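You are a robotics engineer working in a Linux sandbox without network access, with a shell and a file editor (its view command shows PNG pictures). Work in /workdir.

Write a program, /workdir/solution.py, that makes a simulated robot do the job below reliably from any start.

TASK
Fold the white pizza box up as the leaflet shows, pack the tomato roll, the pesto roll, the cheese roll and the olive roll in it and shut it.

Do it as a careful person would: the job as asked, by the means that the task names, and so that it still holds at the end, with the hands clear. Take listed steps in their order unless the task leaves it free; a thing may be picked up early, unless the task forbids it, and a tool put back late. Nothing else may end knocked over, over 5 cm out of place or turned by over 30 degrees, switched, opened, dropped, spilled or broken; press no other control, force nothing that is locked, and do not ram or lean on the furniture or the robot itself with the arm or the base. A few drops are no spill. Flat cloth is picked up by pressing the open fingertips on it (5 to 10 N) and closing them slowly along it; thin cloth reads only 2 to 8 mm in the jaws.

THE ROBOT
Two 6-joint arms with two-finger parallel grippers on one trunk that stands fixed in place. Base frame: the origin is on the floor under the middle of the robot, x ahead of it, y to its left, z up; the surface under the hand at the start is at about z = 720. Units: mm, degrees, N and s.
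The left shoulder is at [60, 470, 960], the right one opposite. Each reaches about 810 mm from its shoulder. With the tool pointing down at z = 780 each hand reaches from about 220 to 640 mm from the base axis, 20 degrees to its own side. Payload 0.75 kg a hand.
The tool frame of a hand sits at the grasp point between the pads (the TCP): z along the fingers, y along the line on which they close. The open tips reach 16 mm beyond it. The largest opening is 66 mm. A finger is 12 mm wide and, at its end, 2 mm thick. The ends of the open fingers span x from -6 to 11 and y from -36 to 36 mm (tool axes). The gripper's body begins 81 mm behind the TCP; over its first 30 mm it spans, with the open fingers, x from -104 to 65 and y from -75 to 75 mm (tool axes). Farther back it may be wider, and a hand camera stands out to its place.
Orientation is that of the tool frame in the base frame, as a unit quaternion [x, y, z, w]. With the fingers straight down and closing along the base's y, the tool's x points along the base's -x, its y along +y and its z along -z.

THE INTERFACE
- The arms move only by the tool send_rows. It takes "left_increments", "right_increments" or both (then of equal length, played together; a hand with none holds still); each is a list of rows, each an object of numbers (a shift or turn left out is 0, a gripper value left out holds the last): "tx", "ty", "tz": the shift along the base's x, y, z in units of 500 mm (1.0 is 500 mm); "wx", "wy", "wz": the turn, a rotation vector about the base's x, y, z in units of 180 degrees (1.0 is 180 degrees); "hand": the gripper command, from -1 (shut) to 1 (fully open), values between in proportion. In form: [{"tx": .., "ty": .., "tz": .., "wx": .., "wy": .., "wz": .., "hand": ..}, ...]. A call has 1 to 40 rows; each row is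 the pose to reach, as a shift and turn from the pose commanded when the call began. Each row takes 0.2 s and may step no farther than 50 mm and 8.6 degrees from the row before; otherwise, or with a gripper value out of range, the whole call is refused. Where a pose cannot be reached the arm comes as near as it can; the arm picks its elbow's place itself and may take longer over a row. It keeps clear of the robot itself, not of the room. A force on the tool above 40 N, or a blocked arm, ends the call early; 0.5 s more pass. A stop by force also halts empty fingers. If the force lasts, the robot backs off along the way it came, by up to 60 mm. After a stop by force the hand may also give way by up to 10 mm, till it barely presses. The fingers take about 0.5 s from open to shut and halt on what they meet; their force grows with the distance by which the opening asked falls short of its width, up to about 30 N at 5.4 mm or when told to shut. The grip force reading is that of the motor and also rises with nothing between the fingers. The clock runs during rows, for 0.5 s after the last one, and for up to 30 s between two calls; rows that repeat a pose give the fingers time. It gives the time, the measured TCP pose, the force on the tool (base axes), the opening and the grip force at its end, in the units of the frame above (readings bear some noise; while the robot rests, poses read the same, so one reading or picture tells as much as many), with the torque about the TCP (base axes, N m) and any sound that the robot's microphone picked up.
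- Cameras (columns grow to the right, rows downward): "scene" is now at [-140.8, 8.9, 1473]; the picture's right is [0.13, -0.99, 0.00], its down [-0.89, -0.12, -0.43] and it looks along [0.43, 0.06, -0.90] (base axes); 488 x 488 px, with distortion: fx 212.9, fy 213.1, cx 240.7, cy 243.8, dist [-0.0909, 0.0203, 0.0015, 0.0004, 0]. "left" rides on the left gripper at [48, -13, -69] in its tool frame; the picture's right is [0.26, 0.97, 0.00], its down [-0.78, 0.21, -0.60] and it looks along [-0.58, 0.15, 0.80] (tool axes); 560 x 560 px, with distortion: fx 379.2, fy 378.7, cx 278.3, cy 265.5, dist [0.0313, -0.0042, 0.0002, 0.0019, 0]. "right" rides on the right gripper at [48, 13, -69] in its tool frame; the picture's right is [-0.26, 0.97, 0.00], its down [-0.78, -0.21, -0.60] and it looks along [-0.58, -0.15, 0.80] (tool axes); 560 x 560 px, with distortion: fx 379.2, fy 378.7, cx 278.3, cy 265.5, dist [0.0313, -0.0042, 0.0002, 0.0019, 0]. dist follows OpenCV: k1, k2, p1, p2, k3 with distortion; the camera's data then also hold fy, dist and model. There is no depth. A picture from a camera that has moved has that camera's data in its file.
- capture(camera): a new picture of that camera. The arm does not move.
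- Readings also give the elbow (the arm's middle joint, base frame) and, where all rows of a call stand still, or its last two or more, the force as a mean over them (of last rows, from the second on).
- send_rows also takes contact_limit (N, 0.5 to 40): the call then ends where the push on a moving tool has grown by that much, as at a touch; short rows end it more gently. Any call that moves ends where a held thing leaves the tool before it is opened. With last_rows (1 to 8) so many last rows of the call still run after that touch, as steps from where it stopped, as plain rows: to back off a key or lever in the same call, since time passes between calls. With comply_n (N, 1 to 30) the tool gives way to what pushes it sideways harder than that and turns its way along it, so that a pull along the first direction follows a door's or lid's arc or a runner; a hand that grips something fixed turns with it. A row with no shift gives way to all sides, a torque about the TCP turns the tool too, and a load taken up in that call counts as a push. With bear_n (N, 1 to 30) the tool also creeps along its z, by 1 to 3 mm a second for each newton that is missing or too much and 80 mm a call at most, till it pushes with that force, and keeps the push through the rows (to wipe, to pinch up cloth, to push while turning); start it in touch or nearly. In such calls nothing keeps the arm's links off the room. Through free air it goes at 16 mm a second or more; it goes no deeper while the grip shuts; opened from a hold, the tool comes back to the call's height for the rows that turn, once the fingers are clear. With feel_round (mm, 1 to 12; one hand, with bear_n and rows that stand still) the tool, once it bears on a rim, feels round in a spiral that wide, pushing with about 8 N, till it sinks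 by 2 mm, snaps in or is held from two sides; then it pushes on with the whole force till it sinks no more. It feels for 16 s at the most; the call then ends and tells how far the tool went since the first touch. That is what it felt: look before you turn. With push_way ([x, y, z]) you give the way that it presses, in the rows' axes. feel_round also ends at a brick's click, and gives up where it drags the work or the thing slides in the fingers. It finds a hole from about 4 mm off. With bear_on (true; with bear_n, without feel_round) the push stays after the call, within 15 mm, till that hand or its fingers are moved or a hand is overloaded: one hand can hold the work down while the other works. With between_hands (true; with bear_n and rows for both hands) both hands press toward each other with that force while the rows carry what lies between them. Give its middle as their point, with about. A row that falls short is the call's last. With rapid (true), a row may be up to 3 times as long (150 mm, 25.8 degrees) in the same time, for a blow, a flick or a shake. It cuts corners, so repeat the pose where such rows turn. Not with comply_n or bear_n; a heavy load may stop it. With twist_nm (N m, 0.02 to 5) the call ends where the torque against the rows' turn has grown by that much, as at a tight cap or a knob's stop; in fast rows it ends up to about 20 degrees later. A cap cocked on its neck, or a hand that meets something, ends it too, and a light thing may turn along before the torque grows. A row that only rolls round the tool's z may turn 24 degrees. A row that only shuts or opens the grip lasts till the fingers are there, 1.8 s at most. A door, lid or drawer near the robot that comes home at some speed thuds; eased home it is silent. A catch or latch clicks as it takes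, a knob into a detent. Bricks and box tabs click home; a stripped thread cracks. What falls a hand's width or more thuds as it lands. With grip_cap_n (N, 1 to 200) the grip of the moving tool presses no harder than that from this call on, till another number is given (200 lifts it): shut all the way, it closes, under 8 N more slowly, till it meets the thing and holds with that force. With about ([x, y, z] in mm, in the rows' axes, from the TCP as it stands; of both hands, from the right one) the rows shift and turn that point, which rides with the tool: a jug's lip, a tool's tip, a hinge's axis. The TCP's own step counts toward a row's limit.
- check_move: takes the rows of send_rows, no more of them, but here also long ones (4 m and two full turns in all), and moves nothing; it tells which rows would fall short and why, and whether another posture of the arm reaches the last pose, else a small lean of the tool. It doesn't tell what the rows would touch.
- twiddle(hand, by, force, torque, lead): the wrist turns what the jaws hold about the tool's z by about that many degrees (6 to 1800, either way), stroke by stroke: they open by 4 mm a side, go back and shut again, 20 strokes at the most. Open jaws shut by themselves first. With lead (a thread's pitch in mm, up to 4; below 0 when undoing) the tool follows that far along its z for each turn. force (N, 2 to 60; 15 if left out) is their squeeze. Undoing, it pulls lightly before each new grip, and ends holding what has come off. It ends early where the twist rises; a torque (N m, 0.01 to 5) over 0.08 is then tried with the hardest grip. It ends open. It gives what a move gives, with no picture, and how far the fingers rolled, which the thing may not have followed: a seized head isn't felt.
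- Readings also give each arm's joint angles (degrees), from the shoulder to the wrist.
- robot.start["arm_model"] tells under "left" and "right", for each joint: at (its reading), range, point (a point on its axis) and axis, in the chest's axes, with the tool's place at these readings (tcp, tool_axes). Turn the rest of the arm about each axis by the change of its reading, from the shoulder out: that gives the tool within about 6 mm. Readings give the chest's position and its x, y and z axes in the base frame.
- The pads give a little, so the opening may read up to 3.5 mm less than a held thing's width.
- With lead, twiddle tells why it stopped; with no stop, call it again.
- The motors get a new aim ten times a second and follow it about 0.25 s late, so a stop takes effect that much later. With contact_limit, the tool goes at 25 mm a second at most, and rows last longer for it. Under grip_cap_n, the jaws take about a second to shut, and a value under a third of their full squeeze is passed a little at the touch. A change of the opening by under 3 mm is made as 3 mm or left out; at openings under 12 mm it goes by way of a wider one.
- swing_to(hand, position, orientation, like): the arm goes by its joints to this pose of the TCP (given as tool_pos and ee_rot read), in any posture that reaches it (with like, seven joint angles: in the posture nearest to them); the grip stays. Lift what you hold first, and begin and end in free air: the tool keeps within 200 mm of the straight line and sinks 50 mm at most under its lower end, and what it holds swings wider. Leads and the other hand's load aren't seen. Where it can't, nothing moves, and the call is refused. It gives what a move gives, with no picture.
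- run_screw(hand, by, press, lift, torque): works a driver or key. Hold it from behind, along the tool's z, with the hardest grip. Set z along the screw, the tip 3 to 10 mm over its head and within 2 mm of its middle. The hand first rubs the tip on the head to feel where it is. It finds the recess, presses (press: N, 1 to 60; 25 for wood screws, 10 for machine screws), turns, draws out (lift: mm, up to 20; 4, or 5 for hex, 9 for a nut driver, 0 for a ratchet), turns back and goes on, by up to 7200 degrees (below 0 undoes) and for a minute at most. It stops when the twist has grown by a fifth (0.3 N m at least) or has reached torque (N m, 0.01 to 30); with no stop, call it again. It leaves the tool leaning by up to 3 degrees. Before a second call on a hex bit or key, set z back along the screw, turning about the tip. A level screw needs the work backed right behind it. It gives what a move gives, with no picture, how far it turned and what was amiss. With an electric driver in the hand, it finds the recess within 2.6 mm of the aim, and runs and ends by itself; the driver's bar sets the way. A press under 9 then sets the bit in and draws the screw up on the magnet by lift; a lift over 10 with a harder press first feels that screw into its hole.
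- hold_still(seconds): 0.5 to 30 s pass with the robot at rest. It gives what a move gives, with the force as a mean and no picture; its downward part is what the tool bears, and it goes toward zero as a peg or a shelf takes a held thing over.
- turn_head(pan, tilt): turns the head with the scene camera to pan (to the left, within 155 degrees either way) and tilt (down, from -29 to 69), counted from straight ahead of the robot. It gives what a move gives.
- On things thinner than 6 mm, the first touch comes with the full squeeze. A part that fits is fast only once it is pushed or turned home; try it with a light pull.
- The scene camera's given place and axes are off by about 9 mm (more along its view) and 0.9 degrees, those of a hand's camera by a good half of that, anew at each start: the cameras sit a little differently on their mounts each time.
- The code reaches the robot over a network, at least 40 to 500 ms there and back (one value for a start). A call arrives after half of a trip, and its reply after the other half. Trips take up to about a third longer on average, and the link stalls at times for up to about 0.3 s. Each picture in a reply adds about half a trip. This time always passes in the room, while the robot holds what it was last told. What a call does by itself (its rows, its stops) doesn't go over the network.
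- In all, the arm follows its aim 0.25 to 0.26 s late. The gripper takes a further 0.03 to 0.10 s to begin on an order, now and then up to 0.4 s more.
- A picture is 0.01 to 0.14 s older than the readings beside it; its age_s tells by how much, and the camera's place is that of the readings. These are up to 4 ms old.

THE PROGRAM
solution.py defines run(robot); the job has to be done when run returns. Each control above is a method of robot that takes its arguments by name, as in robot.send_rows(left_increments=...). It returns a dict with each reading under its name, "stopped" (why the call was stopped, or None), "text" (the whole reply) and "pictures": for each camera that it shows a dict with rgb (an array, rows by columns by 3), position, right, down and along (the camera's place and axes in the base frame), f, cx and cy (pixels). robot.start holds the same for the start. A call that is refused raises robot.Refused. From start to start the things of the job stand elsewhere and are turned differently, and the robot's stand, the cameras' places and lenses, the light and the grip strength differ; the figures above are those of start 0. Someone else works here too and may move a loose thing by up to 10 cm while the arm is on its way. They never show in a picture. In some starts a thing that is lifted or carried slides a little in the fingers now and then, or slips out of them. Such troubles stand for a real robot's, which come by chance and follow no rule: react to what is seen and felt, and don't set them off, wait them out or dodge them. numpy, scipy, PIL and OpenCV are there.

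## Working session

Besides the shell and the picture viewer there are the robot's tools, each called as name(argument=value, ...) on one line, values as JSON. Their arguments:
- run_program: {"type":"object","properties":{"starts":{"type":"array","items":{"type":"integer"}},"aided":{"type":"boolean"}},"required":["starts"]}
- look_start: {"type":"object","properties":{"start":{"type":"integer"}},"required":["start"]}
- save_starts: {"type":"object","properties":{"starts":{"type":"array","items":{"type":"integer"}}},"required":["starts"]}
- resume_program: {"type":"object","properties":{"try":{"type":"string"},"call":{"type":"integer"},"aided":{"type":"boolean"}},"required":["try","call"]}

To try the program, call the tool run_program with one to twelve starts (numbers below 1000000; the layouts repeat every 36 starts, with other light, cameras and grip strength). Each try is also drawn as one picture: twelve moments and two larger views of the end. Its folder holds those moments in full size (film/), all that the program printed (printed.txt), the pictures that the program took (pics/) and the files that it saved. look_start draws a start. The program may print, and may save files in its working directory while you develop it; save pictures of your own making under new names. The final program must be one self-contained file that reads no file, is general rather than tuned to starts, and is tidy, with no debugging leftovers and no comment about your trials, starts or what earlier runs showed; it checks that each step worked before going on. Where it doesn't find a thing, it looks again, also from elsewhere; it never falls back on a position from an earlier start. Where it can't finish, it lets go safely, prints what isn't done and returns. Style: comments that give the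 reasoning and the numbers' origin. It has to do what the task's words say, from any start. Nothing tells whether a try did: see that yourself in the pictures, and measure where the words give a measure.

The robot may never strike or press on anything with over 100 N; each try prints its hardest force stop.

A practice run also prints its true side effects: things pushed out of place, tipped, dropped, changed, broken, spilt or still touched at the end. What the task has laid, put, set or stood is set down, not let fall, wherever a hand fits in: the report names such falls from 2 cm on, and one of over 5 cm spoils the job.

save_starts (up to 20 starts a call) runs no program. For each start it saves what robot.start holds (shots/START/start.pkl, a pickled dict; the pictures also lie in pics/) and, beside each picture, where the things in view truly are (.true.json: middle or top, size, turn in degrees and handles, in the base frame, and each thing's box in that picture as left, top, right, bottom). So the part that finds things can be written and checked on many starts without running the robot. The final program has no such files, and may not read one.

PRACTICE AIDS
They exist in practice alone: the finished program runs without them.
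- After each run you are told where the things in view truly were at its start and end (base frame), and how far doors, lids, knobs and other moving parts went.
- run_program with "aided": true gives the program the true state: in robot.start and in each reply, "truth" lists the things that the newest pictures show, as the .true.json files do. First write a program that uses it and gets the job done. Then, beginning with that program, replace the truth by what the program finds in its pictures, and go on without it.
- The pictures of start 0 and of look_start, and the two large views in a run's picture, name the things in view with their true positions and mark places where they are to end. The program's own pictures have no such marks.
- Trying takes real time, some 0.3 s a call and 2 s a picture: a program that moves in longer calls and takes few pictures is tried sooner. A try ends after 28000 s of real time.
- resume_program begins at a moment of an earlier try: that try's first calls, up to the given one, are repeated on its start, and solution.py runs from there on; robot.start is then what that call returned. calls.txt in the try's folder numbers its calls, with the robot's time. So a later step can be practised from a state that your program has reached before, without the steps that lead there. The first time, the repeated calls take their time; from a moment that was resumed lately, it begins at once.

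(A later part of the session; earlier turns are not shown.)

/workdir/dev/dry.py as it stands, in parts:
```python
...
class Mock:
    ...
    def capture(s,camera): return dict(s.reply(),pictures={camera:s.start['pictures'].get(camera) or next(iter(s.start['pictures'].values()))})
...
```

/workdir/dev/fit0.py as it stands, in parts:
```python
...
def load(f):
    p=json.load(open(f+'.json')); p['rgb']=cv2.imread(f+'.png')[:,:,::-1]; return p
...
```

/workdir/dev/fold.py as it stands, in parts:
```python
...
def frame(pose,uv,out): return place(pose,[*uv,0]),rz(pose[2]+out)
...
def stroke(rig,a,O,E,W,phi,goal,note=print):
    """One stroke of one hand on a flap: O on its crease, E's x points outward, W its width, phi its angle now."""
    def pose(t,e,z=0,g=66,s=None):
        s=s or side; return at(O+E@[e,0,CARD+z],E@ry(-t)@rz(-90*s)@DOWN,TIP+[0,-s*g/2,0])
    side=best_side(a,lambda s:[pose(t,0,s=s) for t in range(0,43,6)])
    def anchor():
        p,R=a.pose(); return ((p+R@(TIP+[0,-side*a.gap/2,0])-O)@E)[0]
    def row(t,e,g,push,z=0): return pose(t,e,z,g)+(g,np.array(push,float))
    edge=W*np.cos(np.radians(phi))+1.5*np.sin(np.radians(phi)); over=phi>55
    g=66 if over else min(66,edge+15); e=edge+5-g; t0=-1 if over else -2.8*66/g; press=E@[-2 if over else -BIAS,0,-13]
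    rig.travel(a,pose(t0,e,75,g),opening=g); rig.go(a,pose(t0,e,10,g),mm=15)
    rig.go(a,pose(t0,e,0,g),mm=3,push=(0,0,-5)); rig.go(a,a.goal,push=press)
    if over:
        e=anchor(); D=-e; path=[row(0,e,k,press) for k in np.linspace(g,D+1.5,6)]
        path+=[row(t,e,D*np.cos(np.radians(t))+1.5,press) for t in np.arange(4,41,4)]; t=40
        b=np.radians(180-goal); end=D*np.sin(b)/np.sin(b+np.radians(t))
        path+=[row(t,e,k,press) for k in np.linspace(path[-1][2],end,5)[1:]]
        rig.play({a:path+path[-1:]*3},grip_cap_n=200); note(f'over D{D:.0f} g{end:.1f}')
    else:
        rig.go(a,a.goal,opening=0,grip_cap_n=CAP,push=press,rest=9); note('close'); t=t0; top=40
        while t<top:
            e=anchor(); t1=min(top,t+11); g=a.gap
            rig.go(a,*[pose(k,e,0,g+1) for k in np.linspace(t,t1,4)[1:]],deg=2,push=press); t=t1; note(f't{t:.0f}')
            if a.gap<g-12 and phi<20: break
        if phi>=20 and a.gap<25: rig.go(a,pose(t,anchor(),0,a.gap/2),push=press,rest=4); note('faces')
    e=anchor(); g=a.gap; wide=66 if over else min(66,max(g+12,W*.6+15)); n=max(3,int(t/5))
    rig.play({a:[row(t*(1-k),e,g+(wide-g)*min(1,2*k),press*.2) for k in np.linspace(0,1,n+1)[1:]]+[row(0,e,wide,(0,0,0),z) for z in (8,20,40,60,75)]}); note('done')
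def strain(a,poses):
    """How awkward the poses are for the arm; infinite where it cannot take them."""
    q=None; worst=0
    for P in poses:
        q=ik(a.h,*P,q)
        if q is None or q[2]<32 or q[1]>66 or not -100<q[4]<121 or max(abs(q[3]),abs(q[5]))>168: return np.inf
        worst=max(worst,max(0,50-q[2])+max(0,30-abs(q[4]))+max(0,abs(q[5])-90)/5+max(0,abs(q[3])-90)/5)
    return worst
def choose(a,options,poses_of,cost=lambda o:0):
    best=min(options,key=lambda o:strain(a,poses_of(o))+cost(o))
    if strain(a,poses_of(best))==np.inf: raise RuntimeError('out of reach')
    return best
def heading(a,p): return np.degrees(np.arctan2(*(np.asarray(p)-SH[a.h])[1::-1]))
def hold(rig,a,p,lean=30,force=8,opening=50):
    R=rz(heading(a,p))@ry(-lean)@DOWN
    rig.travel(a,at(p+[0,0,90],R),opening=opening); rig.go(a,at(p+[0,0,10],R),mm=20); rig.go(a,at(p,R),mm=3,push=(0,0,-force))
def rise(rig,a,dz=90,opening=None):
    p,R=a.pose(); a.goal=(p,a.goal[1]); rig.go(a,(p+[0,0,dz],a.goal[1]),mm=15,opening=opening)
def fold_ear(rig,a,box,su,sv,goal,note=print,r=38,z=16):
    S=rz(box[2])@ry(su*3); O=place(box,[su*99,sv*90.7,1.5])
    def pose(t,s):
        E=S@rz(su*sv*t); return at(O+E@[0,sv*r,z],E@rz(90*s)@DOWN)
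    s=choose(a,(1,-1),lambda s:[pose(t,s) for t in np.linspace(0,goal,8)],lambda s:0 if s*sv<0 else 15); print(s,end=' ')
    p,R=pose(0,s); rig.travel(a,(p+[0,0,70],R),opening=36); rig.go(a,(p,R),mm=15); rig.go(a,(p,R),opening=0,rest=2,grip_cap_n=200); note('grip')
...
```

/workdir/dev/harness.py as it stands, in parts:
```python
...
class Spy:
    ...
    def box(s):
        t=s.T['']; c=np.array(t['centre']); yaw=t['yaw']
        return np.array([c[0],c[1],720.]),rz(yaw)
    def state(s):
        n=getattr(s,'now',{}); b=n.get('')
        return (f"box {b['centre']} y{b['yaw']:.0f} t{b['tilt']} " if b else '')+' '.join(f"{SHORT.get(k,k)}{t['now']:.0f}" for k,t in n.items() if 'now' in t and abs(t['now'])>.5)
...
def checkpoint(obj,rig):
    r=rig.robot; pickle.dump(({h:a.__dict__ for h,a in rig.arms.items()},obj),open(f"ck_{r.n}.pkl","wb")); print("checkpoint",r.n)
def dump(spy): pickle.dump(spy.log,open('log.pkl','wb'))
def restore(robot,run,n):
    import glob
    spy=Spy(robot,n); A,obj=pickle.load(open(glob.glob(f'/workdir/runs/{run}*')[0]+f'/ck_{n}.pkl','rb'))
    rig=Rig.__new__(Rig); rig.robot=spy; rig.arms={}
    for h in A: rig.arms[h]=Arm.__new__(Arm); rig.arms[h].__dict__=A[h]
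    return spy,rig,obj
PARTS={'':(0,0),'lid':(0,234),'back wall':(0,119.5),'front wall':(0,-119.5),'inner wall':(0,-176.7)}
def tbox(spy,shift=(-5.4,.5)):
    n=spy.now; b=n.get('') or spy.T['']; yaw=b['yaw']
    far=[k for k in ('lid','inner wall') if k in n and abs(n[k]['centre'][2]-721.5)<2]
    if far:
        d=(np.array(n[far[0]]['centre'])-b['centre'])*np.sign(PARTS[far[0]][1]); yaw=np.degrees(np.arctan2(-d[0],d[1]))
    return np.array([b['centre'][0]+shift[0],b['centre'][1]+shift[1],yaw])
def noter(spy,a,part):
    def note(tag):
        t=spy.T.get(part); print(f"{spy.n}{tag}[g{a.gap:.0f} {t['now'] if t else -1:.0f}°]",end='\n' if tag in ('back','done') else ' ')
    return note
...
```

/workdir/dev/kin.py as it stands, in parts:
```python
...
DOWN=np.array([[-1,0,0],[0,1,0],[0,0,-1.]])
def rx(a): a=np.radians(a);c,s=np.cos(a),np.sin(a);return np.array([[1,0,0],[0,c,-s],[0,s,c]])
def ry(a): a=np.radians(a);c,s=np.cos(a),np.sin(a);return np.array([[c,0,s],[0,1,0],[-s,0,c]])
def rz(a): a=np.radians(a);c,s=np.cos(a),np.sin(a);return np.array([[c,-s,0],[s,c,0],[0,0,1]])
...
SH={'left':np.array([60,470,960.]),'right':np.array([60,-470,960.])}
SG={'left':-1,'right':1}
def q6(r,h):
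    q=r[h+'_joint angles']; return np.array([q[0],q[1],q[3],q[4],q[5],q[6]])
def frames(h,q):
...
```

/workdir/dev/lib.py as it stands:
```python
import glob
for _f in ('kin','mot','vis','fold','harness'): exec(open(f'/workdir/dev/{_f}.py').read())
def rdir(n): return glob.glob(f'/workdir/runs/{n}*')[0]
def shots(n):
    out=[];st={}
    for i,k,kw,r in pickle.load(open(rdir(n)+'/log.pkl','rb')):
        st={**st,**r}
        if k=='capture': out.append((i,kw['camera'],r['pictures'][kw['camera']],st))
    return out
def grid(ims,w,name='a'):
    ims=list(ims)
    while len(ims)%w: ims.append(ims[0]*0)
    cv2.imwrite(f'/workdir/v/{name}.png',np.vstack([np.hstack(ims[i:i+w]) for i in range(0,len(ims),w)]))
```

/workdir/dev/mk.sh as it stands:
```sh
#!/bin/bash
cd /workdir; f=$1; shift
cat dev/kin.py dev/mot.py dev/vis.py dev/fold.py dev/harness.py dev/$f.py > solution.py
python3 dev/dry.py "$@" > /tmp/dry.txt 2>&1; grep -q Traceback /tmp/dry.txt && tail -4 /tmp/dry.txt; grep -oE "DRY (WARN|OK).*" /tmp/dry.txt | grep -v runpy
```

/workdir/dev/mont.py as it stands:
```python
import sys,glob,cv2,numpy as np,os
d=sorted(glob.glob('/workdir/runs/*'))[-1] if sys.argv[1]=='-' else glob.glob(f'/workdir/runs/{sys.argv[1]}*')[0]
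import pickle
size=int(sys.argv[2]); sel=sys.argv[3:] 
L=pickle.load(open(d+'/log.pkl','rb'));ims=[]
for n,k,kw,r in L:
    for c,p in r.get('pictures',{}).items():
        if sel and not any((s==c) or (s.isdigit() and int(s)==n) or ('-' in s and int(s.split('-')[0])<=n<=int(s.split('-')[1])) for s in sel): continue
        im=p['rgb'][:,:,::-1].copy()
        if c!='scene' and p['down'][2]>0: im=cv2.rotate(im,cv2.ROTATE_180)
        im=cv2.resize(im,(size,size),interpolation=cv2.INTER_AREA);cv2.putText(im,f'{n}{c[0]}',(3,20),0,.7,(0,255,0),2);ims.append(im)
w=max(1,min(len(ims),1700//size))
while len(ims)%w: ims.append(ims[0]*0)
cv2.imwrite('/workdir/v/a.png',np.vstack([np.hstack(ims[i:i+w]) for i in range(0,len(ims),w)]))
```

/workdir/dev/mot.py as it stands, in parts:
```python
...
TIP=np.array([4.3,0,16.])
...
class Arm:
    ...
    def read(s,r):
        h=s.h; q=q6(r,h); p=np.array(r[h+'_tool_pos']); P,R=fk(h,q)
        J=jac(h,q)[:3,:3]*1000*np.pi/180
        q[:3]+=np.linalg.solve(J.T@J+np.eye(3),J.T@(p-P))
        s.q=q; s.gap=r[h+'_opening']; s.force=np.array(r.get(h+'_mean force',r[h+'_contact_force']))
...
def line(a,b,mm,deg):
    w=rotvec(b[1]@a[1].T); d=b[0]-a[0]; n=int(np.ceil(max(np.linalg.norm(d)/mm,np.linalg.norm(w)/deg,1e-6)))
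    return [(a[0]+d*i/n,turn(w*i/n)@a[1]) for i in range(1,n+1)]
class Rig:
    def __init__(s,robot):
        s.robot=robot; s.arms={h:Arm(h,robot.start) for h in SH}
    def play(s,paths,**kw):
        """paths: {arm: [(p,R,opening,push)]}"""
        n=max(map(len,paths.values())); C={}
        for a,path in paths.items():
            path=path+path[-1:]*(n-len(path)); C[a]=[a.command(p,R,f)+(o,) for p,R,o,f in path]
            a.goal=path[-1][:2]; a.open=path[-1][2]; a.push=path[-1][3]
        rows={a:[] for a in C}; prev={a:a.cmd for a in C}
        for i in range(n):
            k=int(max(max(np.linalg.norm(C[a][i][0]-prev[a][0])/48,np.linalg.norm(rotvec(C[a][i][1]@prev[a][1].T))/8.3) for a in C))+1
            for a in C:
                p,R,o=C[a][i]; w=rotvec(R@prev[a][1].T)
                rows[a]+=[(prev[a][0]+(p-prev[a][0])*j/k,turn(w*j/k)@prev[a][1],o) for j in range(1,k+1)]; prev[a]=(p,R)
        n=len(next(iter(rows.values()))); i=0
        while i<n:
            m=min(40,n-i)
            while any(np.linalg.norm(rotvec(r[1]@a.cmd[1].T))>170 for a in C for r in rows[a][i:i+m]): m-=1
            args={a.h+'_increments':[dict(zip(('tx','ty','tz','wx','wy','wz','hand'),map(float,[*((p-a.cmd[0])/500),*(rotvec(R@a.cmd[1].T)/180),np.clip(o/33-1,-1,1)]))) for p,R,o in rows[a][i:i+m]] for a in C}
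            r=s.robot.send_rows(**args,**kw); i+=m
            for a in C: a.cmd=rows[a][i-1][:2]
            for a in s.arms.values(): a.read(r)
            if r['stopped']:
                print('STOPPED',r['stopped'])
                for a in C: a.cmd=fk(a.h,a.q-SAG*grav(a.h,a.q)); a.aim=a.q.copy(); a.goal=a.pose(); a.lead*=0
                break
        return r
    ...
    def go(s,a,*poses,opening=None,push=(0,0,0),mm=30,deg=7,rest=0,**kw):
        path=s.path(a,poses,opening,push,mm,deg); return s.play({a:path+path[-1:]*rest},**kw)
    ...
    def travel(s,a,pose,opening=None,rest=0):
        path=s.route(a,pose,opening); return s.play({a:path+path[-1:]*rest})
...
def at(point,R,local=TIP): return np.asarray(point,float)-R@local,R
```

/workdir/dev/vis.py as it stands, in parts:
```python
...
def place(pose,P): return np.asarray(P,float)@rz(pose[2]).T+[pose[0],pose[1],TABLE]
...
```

View /workdir/v/a.png

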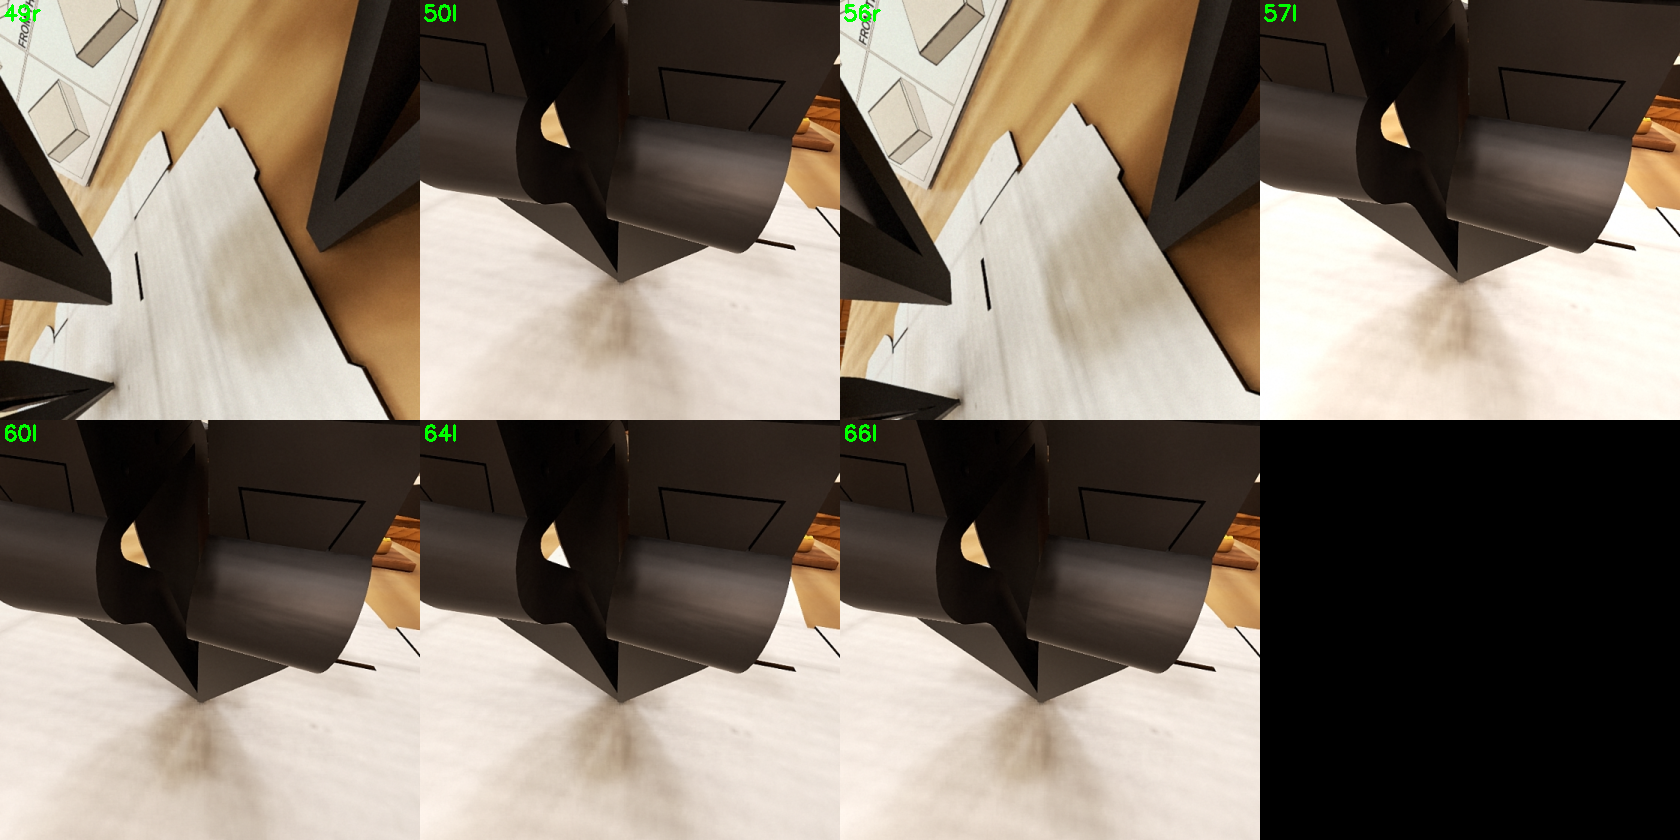

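```bash
cd /workdir; python3 - <<'E'
s=open('dev/mot.py').read()
s=s.replace("""            if r['stopped']:
                print('STOPPED',r['stopped'])""","""            if r['stopped'] or 'approached as far' in r['text']:
                print('STOPPED',r['stopped'] or [l for l in r['text'].split('\\n') if 'approached' in l])""")
open('dev/mot.py','w').write(s)
E
cat >> dev/fold.py <<'E'
def shift(rig,a,box,new,su):
    """Slide the box by a raised side."""
    def pose(b,o): s,v,lean=o; return at(place(b,[su*101,v,28]),rz(b[2])@ry(su*4)@rx(lean)@rz(90*s)@DOWN)
    o=choose(a,[(s,v,l) for s in (1,-1) for v in (-60,0,60) for l in (-30,-15,0,15,30)],lambda o:[pose(box+(new-box)*k,o) for k in (0,.5,1)],lambda o:abs(o[2])+abs(o[1])/20)
    p,R=pose(box,o); rig.travel(a,(p+[0,0,70],R),opening=44); rig.go(a,(p,R),mm=15); rig.go(a,(p,R),opening=0,rest=2,grip_cap_n=200)
    rig.go(a,pose(new,o),mm=15,deg=4,rest=1); rig.go(a,a.goal,opening=30,rest=1); rise(rig,a,70)
def park(rig,a): rig.travel(a,(SH[a.h]+rz(SG[a.h]*10)@[330,0,-30],rz(SG[a.h]*10)@DOWN))
def chain(al,be,d):
    D=lambda t:np.array([-np.cos(np.radians(t)),np.sin(np.radians(t))])
    return np.array([-94,1.5])+51.1*D(al)+6.9*D(al+be/2)+d*D(al+be)+1.5*D(al+be-90)
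def fold_front(rig,a,box,bent,note=print):
    edge=chain(0,bent,49.5)
    W=[(np.array([edge[0]-14,max(edge[1]-18,10)]),25,12),(np.array([edge[0]-4,max(edge[1]-18,10)]),25,12)]
    W+=[(chain(al,be,25),lean,g) for al,be,lean,g in ((20,60,30,20),(33,62,35,36),(45,65,38,45),(58,68,40,45),(70,70,40,45),(80,75,40,45),(90,80,40,42))]
    for be,z in ((95,34),(110,32),(125,30),(140,29),(155,28),(168,28),(180,28.6)):
        A=chain(90,be,24); d=A-[-95.5,z]; W.append((A,np.degrees(np.arctan2(d[1],d[0])),np.hypot(*d)))
    def poses(o):
        s,u,side=o; return [at(place(box,[u,*A]),rz(box[2])@rx(lean)@ry(side)@rz(90-90*s)@DOWN,TIP+[0,s*g/2,0]) for A,lean,g in W]
    o=choose(a,[(s,u,l) for s in (1,-1) for u in (0,-20) for l in (0,-10,-20)],poses,lambda o:abs(o[2])+abs(o[1])/5); P=poses(o); print(o)
    rig.travel(a,(P[0][0]+[0,0,70],P[0][1]),opening=12); rig.go(a,P[0],mm=15)
    for i in range(1,len(W)):
        sub=line(P[i-1],P[i],6,4); f=rz(box[2])@[0,min(5,i*.6),0]
        rig.play({a:[q+(W[i-1][2]+(W[i][2]-W[i-1][2])*(j+1)/len(sub),f) for j,q in enumerate(sub)]},grip_cap_n=200); note(f'w{i}')
        if i in (4,9,12): rig.robot.capture(camera='left')
    rig.go(a,a.goal,opening=0,push=f,rest=3); note('shut'); rig.robot.capture(camera='left')
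    rig.go(a,a.goal,opening=40,rest=2); note('open'); rise(rig,a,70)
E
cat >> dev/harness.py <<'E'
def teller(spy,a):
    def note(tag): print(spy.n,tag,'g',a.gap,'e',a.pose()[0]-a.goal[0],spy.state()[4:].replace('.0',''))
    return note
E
cat > dev/e14.py <<'E'
def run(robot):
    spy,rig,b=restore(robot,'019',177); L=rig.arms['left']; R=rig.arms['right']; quiet=lambda t:0
    try:
        rig.travel(R,(np.array([330,-250,950.]),DOWN))
        shift(rig,L,tbox(spy),np.array([412,258,0.]),-1); print(spy.state())
        hold(rig,R,place(tbox(spy),[-55,-182,3]),lean=35)
        for su,sv in ((-1,1),(1,1),(1,-1)):
            fold_ear(rig,L,tbox(spy),su,sv,153,quiet); print(spy.state())
        rise(rig,R,60); park(rig,R)
        shift(rig,L,tbox(spy),np.array([415,85,0.]),-1); print(spy.state())
        hold(rig,L,place(tbox(spy),[0,200,3]))
        fold_ear(rig,R,tbox(spy),-1,-1,153,quiet); print(spy.state()); rise(rig,L,80); checkpoint(b,rig)
        for i in range(4):
            phi=spy.T['inner wall']['now']+spy.T['wall top']['now']
            if phi>35: break
            stroke(rig,R,*frame(tbox(spy),(0,-150),-90),51.5,phi,150,noter(spy,R,'inner wall')); print(spy.state())
        hold(rig,L,place(tbox(spy),[0,35,3]),force=10); checkpoint(b,rig)
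        fold_front(rig,R,tbox(spy),phi,teller(spy,R)); rise(rig,L,80); spy.capture(camera='left'); print(spy.state()); checkpoint(b,rig)
    finally: dump(spy)
E
sed -i 's/^CAP,BIAS=.*/CAP,BIAS=14,3/; s/g=66 if over else min(66,edge+15)/g=66 if over else min(66,edge+9)/' dev/fold.py
dev/mk.sh e14 019 177
```

```text
  File "/workdir/solution.py", line 292, in choose
    if strain(a,poses_of(best))==np.inf: raise RuntimeError('out of reach')
                                         ^^^^^^^^^^^^^^^^^^^^^^^^^^^^^^^^^^
RuntimeError: out of reach
DRY OK',m.n,'calls',round(m.t),'s')
```

```bash
cd /workdir; cat >> dev/harness.py <<'E'
if os.getcwd()=='/tmp/dry':
    _shift,_tbox,FAKE=shift,tbox,[]
    def shift(rig,a,box,new,*k): _shift(rig,a,box,new,*k); FAKE.append(new)
    def tbox(spy): return FAKE[-1] if FAKE else _tbox(spy)
E
dev/mk.sh e14 019 177; grep -E "^\(|^-?1 " /tmp/dry.txt | cut -c1-40
```

```text
  File "/workdir/solution.py", line 65, in command
    if q is None: raise RuntimeError(f'out of reach {s.h} {p}')
                  ^^^^^^^^^^^^^^^^^^^^^^^^^^^^^^^^^^^^^^^^^^^^^
RuntimeError: out of reach right [410.7 -95.1 736.1]
DRY WARN call 47 left {'jump'} [ 27.  11. 134.  40.   3. -44.]
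DRY WARN call 48 left {'limit5', 'jump'} [  27.   28.  132.  171.   14. -176.]
DRY WARN call 49 left {'limit5'} [  27.   31.  132.  172.   14. -176.]
DRY WARN call 59 left {'limit5'} [  27.   15.  133.  152.    3. -157.]
DRY WARN call 68 right {'limit1'} [  54.   68.   38.  -18.   94. -121.]
DRY OK',m.n,'calls',round(m.t),'s')
1 box [457.0, 249.0, 721.0] y-5 t0 LS80 
-1 box [457.0, 249.0, 721.0] y-5 t0 LS80
1 box [457.0, 249.0, 721.0] y-5 t0 LS80 
-1 box [457.0, 249.0, 721.0] y-5 t0 LS80
```

```bash
cd /workdir; cat >> dev/kin.py <<'E'
BALLS=np.array([(0,55,-96,25),(0,-55,-96,25),(0,20,-96,30),(0,-20,-96,30),(-80,0,-100,28),(-45,0,-115,28),(45,0,-80,25),(4,30,0,10),(4,-30,0,10),(4,38,-35,20),(4,-38,-35,20),(4,42,-65,25),(4,-42,-65,25),(0,0,-140,40),(0,0,-200,38)],float)
def balls(h,q):
    p,R,_,pts=frames(h,q); fore=pts[3]+np.outer([.2,.4,.6,.8,1],pts[2]-pts[3])
    return np.vstack([p+BALLS[:,:3]@R.T,fore]),np.r_[BALLS[:,3],[35]*5]
def clearance(ql,qr):
    (a,ra),(b,rb)=balls('left',ql),balls('right',qr)
    return (np.linalg.norm(a[:,None]-b,axis=2)-ra[:,None]-rb).min()
E
cat > /tmp/t.py <<'E'
exec(open('/workdir/dev/lib.py').read())
L=pickle.load(open(rdir('022')+'/log.pkl','rb'))
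for n,k,kw,r in L:
    if k=='send_rows' and n>200: print(n,round(clearance(q6(r,'left'),q6(r,'right'))),'meet' in r['text'],end=' | ')
E
python3 /tmp/t.py
```

```text
201 35 False | 202 19 False | 203 19 False | 204 -13 True | 205 -15 True | 207 3 False | 208 3 False | 209 20 False | 210 7 False | 212 -25 True | 213 -31 True | 214 -31 True | 215 -31 True | 216 -32 True | 217 -31 False | 218 -31 True | 219 -32 True | 221 -32 True | 222 -32 False | 223 -14 False | 
```

```bash
cd /workdir; python3 - <<'E'
s=open('dev/fold.py').read()
s=s.replace("""        worst=max(worst,max(0,50-q[2])""","""        room=clearance(*((q,a.other.q) if a.h=='left' else (a.other.q,q)))
        if room<0: return np.inf
        worst=max(worst,max(0,25-room)*2+max(0,50-q[2])""")
s=s.replace("""def hold(rig,a,p,lean=30,force=8,opening=50):
    R=rz(heading(a,p))@ry(-lean)@DOWN
""","""def hold(rig,a,p,lean=30,force=8,opening=50):
    pose=lambda l:rz(heading(a,p))@ry(-l)@DOWN
    R=pose(choose(a,range(0,41,5),lambda l:[at(p,pose(l)),at(p+[0,0,90],pose(l))],lambda l:abs(l-lean)/2))
""")
s=s.replace("""    def pose(t,s):
        E=S@rz(su*sv*t); return at(O+E@[0,sv*r,z],E@rz(90*s)@DOWN)
    s=choose(a,(1,-1),lambda s:[pose(t,s) for t in np.linspace(0,goal,8)],lambda s:0 if s*sv<0 else 15); print(s,end=' ')""","""    def pose(t,o):
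        E=S@rz(su*sv*t); return at(O+E@[0,sv*r,z],E@rx(sv*o[1])@rz(90*o[0])@DOWN)
    s=choose(a,[(s,l) for s in (1,-1) for l in (-20,-10,0,10,20)],lambda s:[pose(t,s) for t in np.linspace(0,goal,12)],lambda o:abs(o[1])/2); print(s,end=' ')""")
open('dev/fold.py','w').write(s)
s=open('dev/mot.py').read()
s=s.replace("s.arms={h:Arm(h,robot.start) for h in SH}","s.arms={h:Arm(h,robot.start) for h in SH}; s.pair()\n    def pair(s): l,r=s.arms['left'],s.arms['right']; l.other=r; r.other=l")
open('dev/mot.py','w').write(s)
s=open('dev/harness.py').read()
s=s.replace("    return spy,rig,obj","    rig.pair(); return spy,rig,obj").replace("({h:a.__dict__ for h,a","({h:{k:v for k,v in a.__dict__.items() if k!='other'} for h,a")
open('dev/harness.py','w').write(s)
E
cat > dev/e14.py <<'E'
def run(robot):
    spy,rig,b=restore(robot,'019',177); L=rig.arms['left']; R=rig.arms['right']; quiet=lambda t:0
    try:
        rig.travel(R,(np.array([330,-250,950.]),DOWN))
        shift(rig,L,tbox(spy),np.array([412,258,0.]),-1); print(spy.state())
        for su,u in ((-1,70),(1,-55)):
            hold(rig,R,place(tbox(spy),[u,-186,3]),lean=35,opening=30)
            for sv in (-1,1):
                fold_ear(rig,L,tbox(spy),su,sv,153,quiet); print(spy.state())
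            rise(rig,R,60)
        park(rig,R); checkpoint(b,rig)
        for i in range(4):
            phi=spy.T['inner wall']['now']+spy.T['wall top']['now']
            if phi>30: break
            stroke(rig,L,*frame(tbox(spy),(0,-152),-90),49.5,phi,150,noter(spy,L,'inner wall')); print(spy.state())
        shift(rig,L,tbox(spy),np.array([415,80,0.]),-1); print(spy.state())
        hold(rig,L,place(tbox(spy),[0,35,3]),force=10); checkpoint(b,rig)
        fold_front(rig,R,tbox(spy),phi,teller(spy,R)); rise(rig,L,80); spy.capture(camera='left'); print(spy.state()); checkpoint(b,rig)
    finally: dump(spy)
E
dev/mk.sh e14 019 177; grep -E "^\(|^-?1 " /tmp/dry.txt | cut -c1-40
```

```text
DRY OK 127 calls 226 s
(-1, 10) box [457.0, 249.0, 721.0] y-5 t
(1, 0) box [457.0, 249.0, 721.0] y-5 t0 
(1, 0) box [457.0, 249.0, 721.0] y-5 t0 
(-1, 0) box [457.0, 249.0, 721.0] y-5 t0
(1, -20, -10)
```

resume_program(try="019_start35", call=177, aided=true)

```text
start 35: the program ran to its end; ended at 648 s after 117 calls; force stops 0; side effects: none; picture: runs/023_start35/film.png
truly, at the start (base frame, mm): white pizza box middle [417.0, 109.0, 721.0], turned 4.0 degrees; tomato roll middle [300.0, -289.0, 742.0], turned 177.0 degrees; white pizza box inside top [417.0, 111.0, 723.0], turned 4.0 degrees; pesto roll middle [390.0, -294.0, 742.0], turned -103.0 degrees; cheese roll middle [306.0, -193.0, 742.0], turned -23.0 degrees; olive roll middle [396.0, -198.0, 742.0], turned 57.0 degrees; white pizza box left side middle [293.0, 100.0, 721.0], turned to 0.0 degrees (shut 90.0, open 0.0); white pizza box left front ear middle [302.0, -19.0, 721.0], turned to -0.0 degrees (shut 90.0, open 0.0); white pizza box front wall middle [426.0, -10.0, 721.0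], turned to -0.0 degrees (shut 90.0, open 0.0); white pizza box wall top middle [428.0, -39.0, 721.0], turned to -0.0 degrees (shut 90.0, open 0.0); white pizza box inner wall middle [430.0, -67.0, 721.0], turned to -0.0 degrees (shut 90.0, open 0.0); white pizza box left back ear middle [284.0, 219.0, 721.0], turned to 0.0 degrees (shut 90.0, open 0.0); white pizza box back wall middle [409.0, 229.0, 721.0], turned to -0.0 degrees (shut 90.0, open 0.0); serving board middle [348.0, -243.0, 726.0], turned 177.0 degrees; white pizza box right side middle [542.0, 119.0, 721.0], turned to 0.0 degrees (shut 90.0, open 0.0); white pizza box right front ear middle [550.0, -1.0, 721.0], turned to -0.0 degrees (shut 90.0, open 0.0)
truly, at the end (base frame, mm): white pizza box middle [420.0, 80.0, 722.0], turned 0.0 degrees; tomato roll middle [300.0, -289.0, 742.0], turned 177.0 degrees; white pizza box inside top [420.0, 82.0, 723.0], turned 0.0 degrees; pesto roll middle [390.0, -294.0, 742.0], turned -103.0 degrees; cheese roll middle [306.0, -193.0, 742.0], turned -23.0 degrees; olive roll middle [396.0, -198.0, 742.0], turned 57.0 degrees; white pizza box left front ear middle [344.0, -23.0, 751.0], turned to 67.7 degrees (shut 90.0, open 0.0); white pizza box right back ear middle [495.0, 177.0, 751.0], turned to 77.8 degrees (shut 90.0, open 0.0); white pizza box inner wall middle [422.0, -83.0, 751.0], turned to 57.1 degrees (shut 90.0, open 0.0); white pizza box back wall middle [419.0, 200.0, 722.0], turned to 0.0 degrees (shut 90.0, open 0.0); white pizza box front wall middle [421.0, -40.0, 725.0], turned to 6.7 degrees (shut 90.0, open 0.0); white pizza box left side middle [317.0, 79.0, 747.0], turned to 80.2 degrees (shut 90.0, open 0.0); white pizza box right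 side middle [524.0, 81.0, 747.0], turned to 80.4 degrees (shut 90.0, open 0.0); white pizza box wall top middle [421.0, -68.0, 728.0], turned to -0.4 degrees (shut 90.0, open 0.0); white pizza box right front ear middle [496.0, -17.0, 751.0], turned to 76.3 degrees (shut 90.0, open 0.0); white pizza box left back ear middle [316.0, 198.0, 747.0], turned to -0.6 degrees (shut 90.0, open 0.0)
truly, parts that move: white pizza box left side turns from 90 (shut) to 0 (open) degrees: 0 at the start, 0 to 87.6 on the way, 80.2 at the end; white pizza box left front ear turns from 90 (shut) to 0 (open) degrees: -0 at the start, -1.5 to 125.1 on the way, 67.7 at the end; white pizza box front wall turns from 90 (shut) to 0 (open) degrees: -0 at the start, -0.9 to 24.6 on the way, 6.7 at the end; white pizza box wall top turns from 90 (shut) to 0 (open) degrees: -0 at the start, -0.4 to 12.2 on the way, -0.4 at the end; white pizza box inner wall turns from 90 (shut) to 0 (open) degrees: -0 at the start, -0 to 107.7 on the way, 57.1 at the end; white pizza box left back ear turns from 90 (shut) to 0 (open) degrees: 0 at the start, -0.6 to 0 on the way, -0.6 at the end; white pizza box back wall turns from 90 (shut) to 0 (open) degrees: -0 at the start, -0.3 to 0.2 on the way, 0 at the end; white pizza box right side turns from 90 (shut) to 0 (open) degrees: 0 at the start, 0 to 87.1 on the way, 80.4 at the end
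] y22 t0 RFE76 LFE61 RS80 LS80 RBE-4 LBE-1
(-1, 0) box [375.0, 309.0, 722.0] y22 t0 RBE78 LFE61 RS81 RFE76
checkpoint 229
234close[g50 0°] 235t8[g50 8°] 236t19[g50 15°] 237t30[g46 25°] 238t40[g46 36°] 239done[g58 13°]
box [372.0, 314.0, 722.0] y21 t0 IW13 RFE76 LFE61 RS80 LS80 RBE78
244close[g46 13°] 245t8[g46 24°] 246t19[g45 34°] 247t30[g45 44°] 248t40[g44 52°] 249done[g57 23°]
box [371.0, 318.0, 722.0] y21 t0 IW23 RFE76 LFE61 RS80 LS80 RBE78
254close[g43 23°] 255t8[g41 34°] 256t19[g41 45°] 257t30[g41 56°] 258t40[g38 67°] 259done[g50 31°]
box [369.0, 322.0, 722.0] y21 t0 IW31 RFE76 LFE61 RS80 LS80 RBE78
box [419.0, 80.0, 722.0] y0 t0 LFE61 LS80 IW31 RFE76 LBE-1 RS80 RBE78
checkpoint 268
(1, -20, -10)
271 w1 g 12.2 e [-2.2 -2.8  4. ] [419, 80, 721] y0 t0 IW31 RBE78 LS80 RS80 LFE61 LBE-1
272 w2 g 18.6 e [ 0.4 -5.1  1.8] [420, 80, 721] y1 t0 IW66 WT11 FW8 RBE78 LFE61 LS80 RS80 RFE76 LBE-1
273 w3 g 35.7 e [-0.2 -4.4  1. ] [420, 80, 721] y1 t0 IW71 WT12 FW17 LFE61 RBE78 LS80 RS80 RFE76 LBE-1
274 w4 g 44.8 e [-1.4 -3.2  4.4] [420, 80, 721] y1 t0 IW58 WT5 FW10 LFE61 RBE78 LS80 RS80 RFE76 LBE-1
276 w5 g 44.8 e [-1.5 -4.   6.8] [420, 80, 721] y1 t0 IW76 WT10 FW13 LFE61 RBE78 LS80 RS80 RFE76 LBE-1
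277 w6 g 45.2 e [-0.5 -4.   7. ] [420, 80, 721] y1 t0 IW93 WT11 FW18 LFE61 RBE78 RFE76 LS80 RS80 LBE-1
278 w7 g 45.2 e [-0.2 -3.4  9.7] [420, 80, 721] y0 t0 IW108 WT11 FW25 LFE74 RBE78 RFE76 LS80 RS80 LBE-1
279 w8 g 42.2 e [-4.   0.6  9. ] [420, 80, 721] y0 t0 LFE68 FW7 IW58 RBE78 RFE76 LS80 RS80 LBE-1
280 w9 g 38.0 e [-2.8  0.8  9.6] [420, 80, 721] y0 t0 LFE68 FW7 IW57 RBE78 RFE76 LS80 RS80 LBE-1
282 w10 g 35.0 e [-0.7  1.6 11.3] [420, 80, 721] y0 t0 LFE68 FW7 IW57 RBE78 RFE76 LS80 RS80 LBE-1
283 w11 g 31.9 e [-0.3  3.2 11.8] [420, 80, 721] y0 t0 LFE68 FW7 IW57 RBE78 RFE76 LS80 RS80 LBE-1
284 w12 g 25.1 e [-0.9  3.7 12.6] [420, 80, 721] y0 t0 LFE68 FW7 IW57 RBE78 RFE76 LS80 RS80 LBE-1
286 w13 g 20.1 e [-1.8  3.4 12.3] [420, 80, 721] y0 t0 LFE68 FW7 IW57 RBE78 RFE76 LS80 RS80 LBE-1
287 w14 g 15.2 e [-1.1  3.5 12.9] [420, 80, 721] y0 t0 LFE68 FW7 IW57 RBE78 RFE76 LS80 RS80 LBE-1
288 w15 g 9.5 e [-0.1  2.8 12.5] [420, 80, 721] y0 t0 LFE68 FW7 IW57 RBE78 RFE76 LS80 RS80 LBE-1
289 shut g 0.0 e [-0.1  2.9 12.6] [420, 80, 721] y0 t0 LFE68 FW7 IW57 RBE78 RFE76 LS80 RS80 LBE-1
291 open g 39.9 e [-0.2  1.4  9.6] [420, 80, 721] y0 t0 FW7 LFE68 IW57 RBE78 RFE76 LS80 RS80 LBE-1
box [420.0, 80.0, 722.0] y0 t0 LFE68 RBE78 IW57 FW7 LS80 RS80 RFE76 LBE-1
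checkpoint 294
```

```bash
cd /workdir; head -8 runs/023*/printed.txt | cut -c1-200; python3 dev/mont.py 023 420
```

```text
box [419.0, 256.0, 722.0] y-1 t0 LS80 LFE-1 LBE-1 RS79 RFE-4
(-1, 20) box [370.0, 296.0, 722.0] y26 t0 LFE61 LS80 RFE-4 RS79 LBE-1 RBE-4
(1, -20) STOPPED ["left hand out of reach, approached as far as the arm can: row 16 (row 16: the arm would meet the robot's body; short by 3.0 mm and 2.0 degrees)"]
STOPPED ["left hand out of reach, approached as far as the arm can: row 1 (row 1: the arm would meet the robot's body; short by 20.0 mm and 2.0 degrees)"]
STOPPED ["left hand out of reach, approached as far as the arm can: row 1 (row 1: the arm would meet the robot's body; short by 32.0 mm and 4.0 degrees)"]
STOPPED ["left hand out of reach, approached as far as the arm can: row 1 (row 1: the arm would meet the robot's body; short by 31.0 mm and 2.0 degrees)"]
STOPPED ["left hand out of reach, approached as far as the arm can: row 1 (row 1: the arm would meet the robot's body; short by 8.0 mm and 6.0 degrees)"]
STOPPED ["left hand out of reach, approached as far as the arm can: row 1 (row 1: the arm would meet the robot's body; short by 6.0 mm and 7.0 degrees)"]
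```

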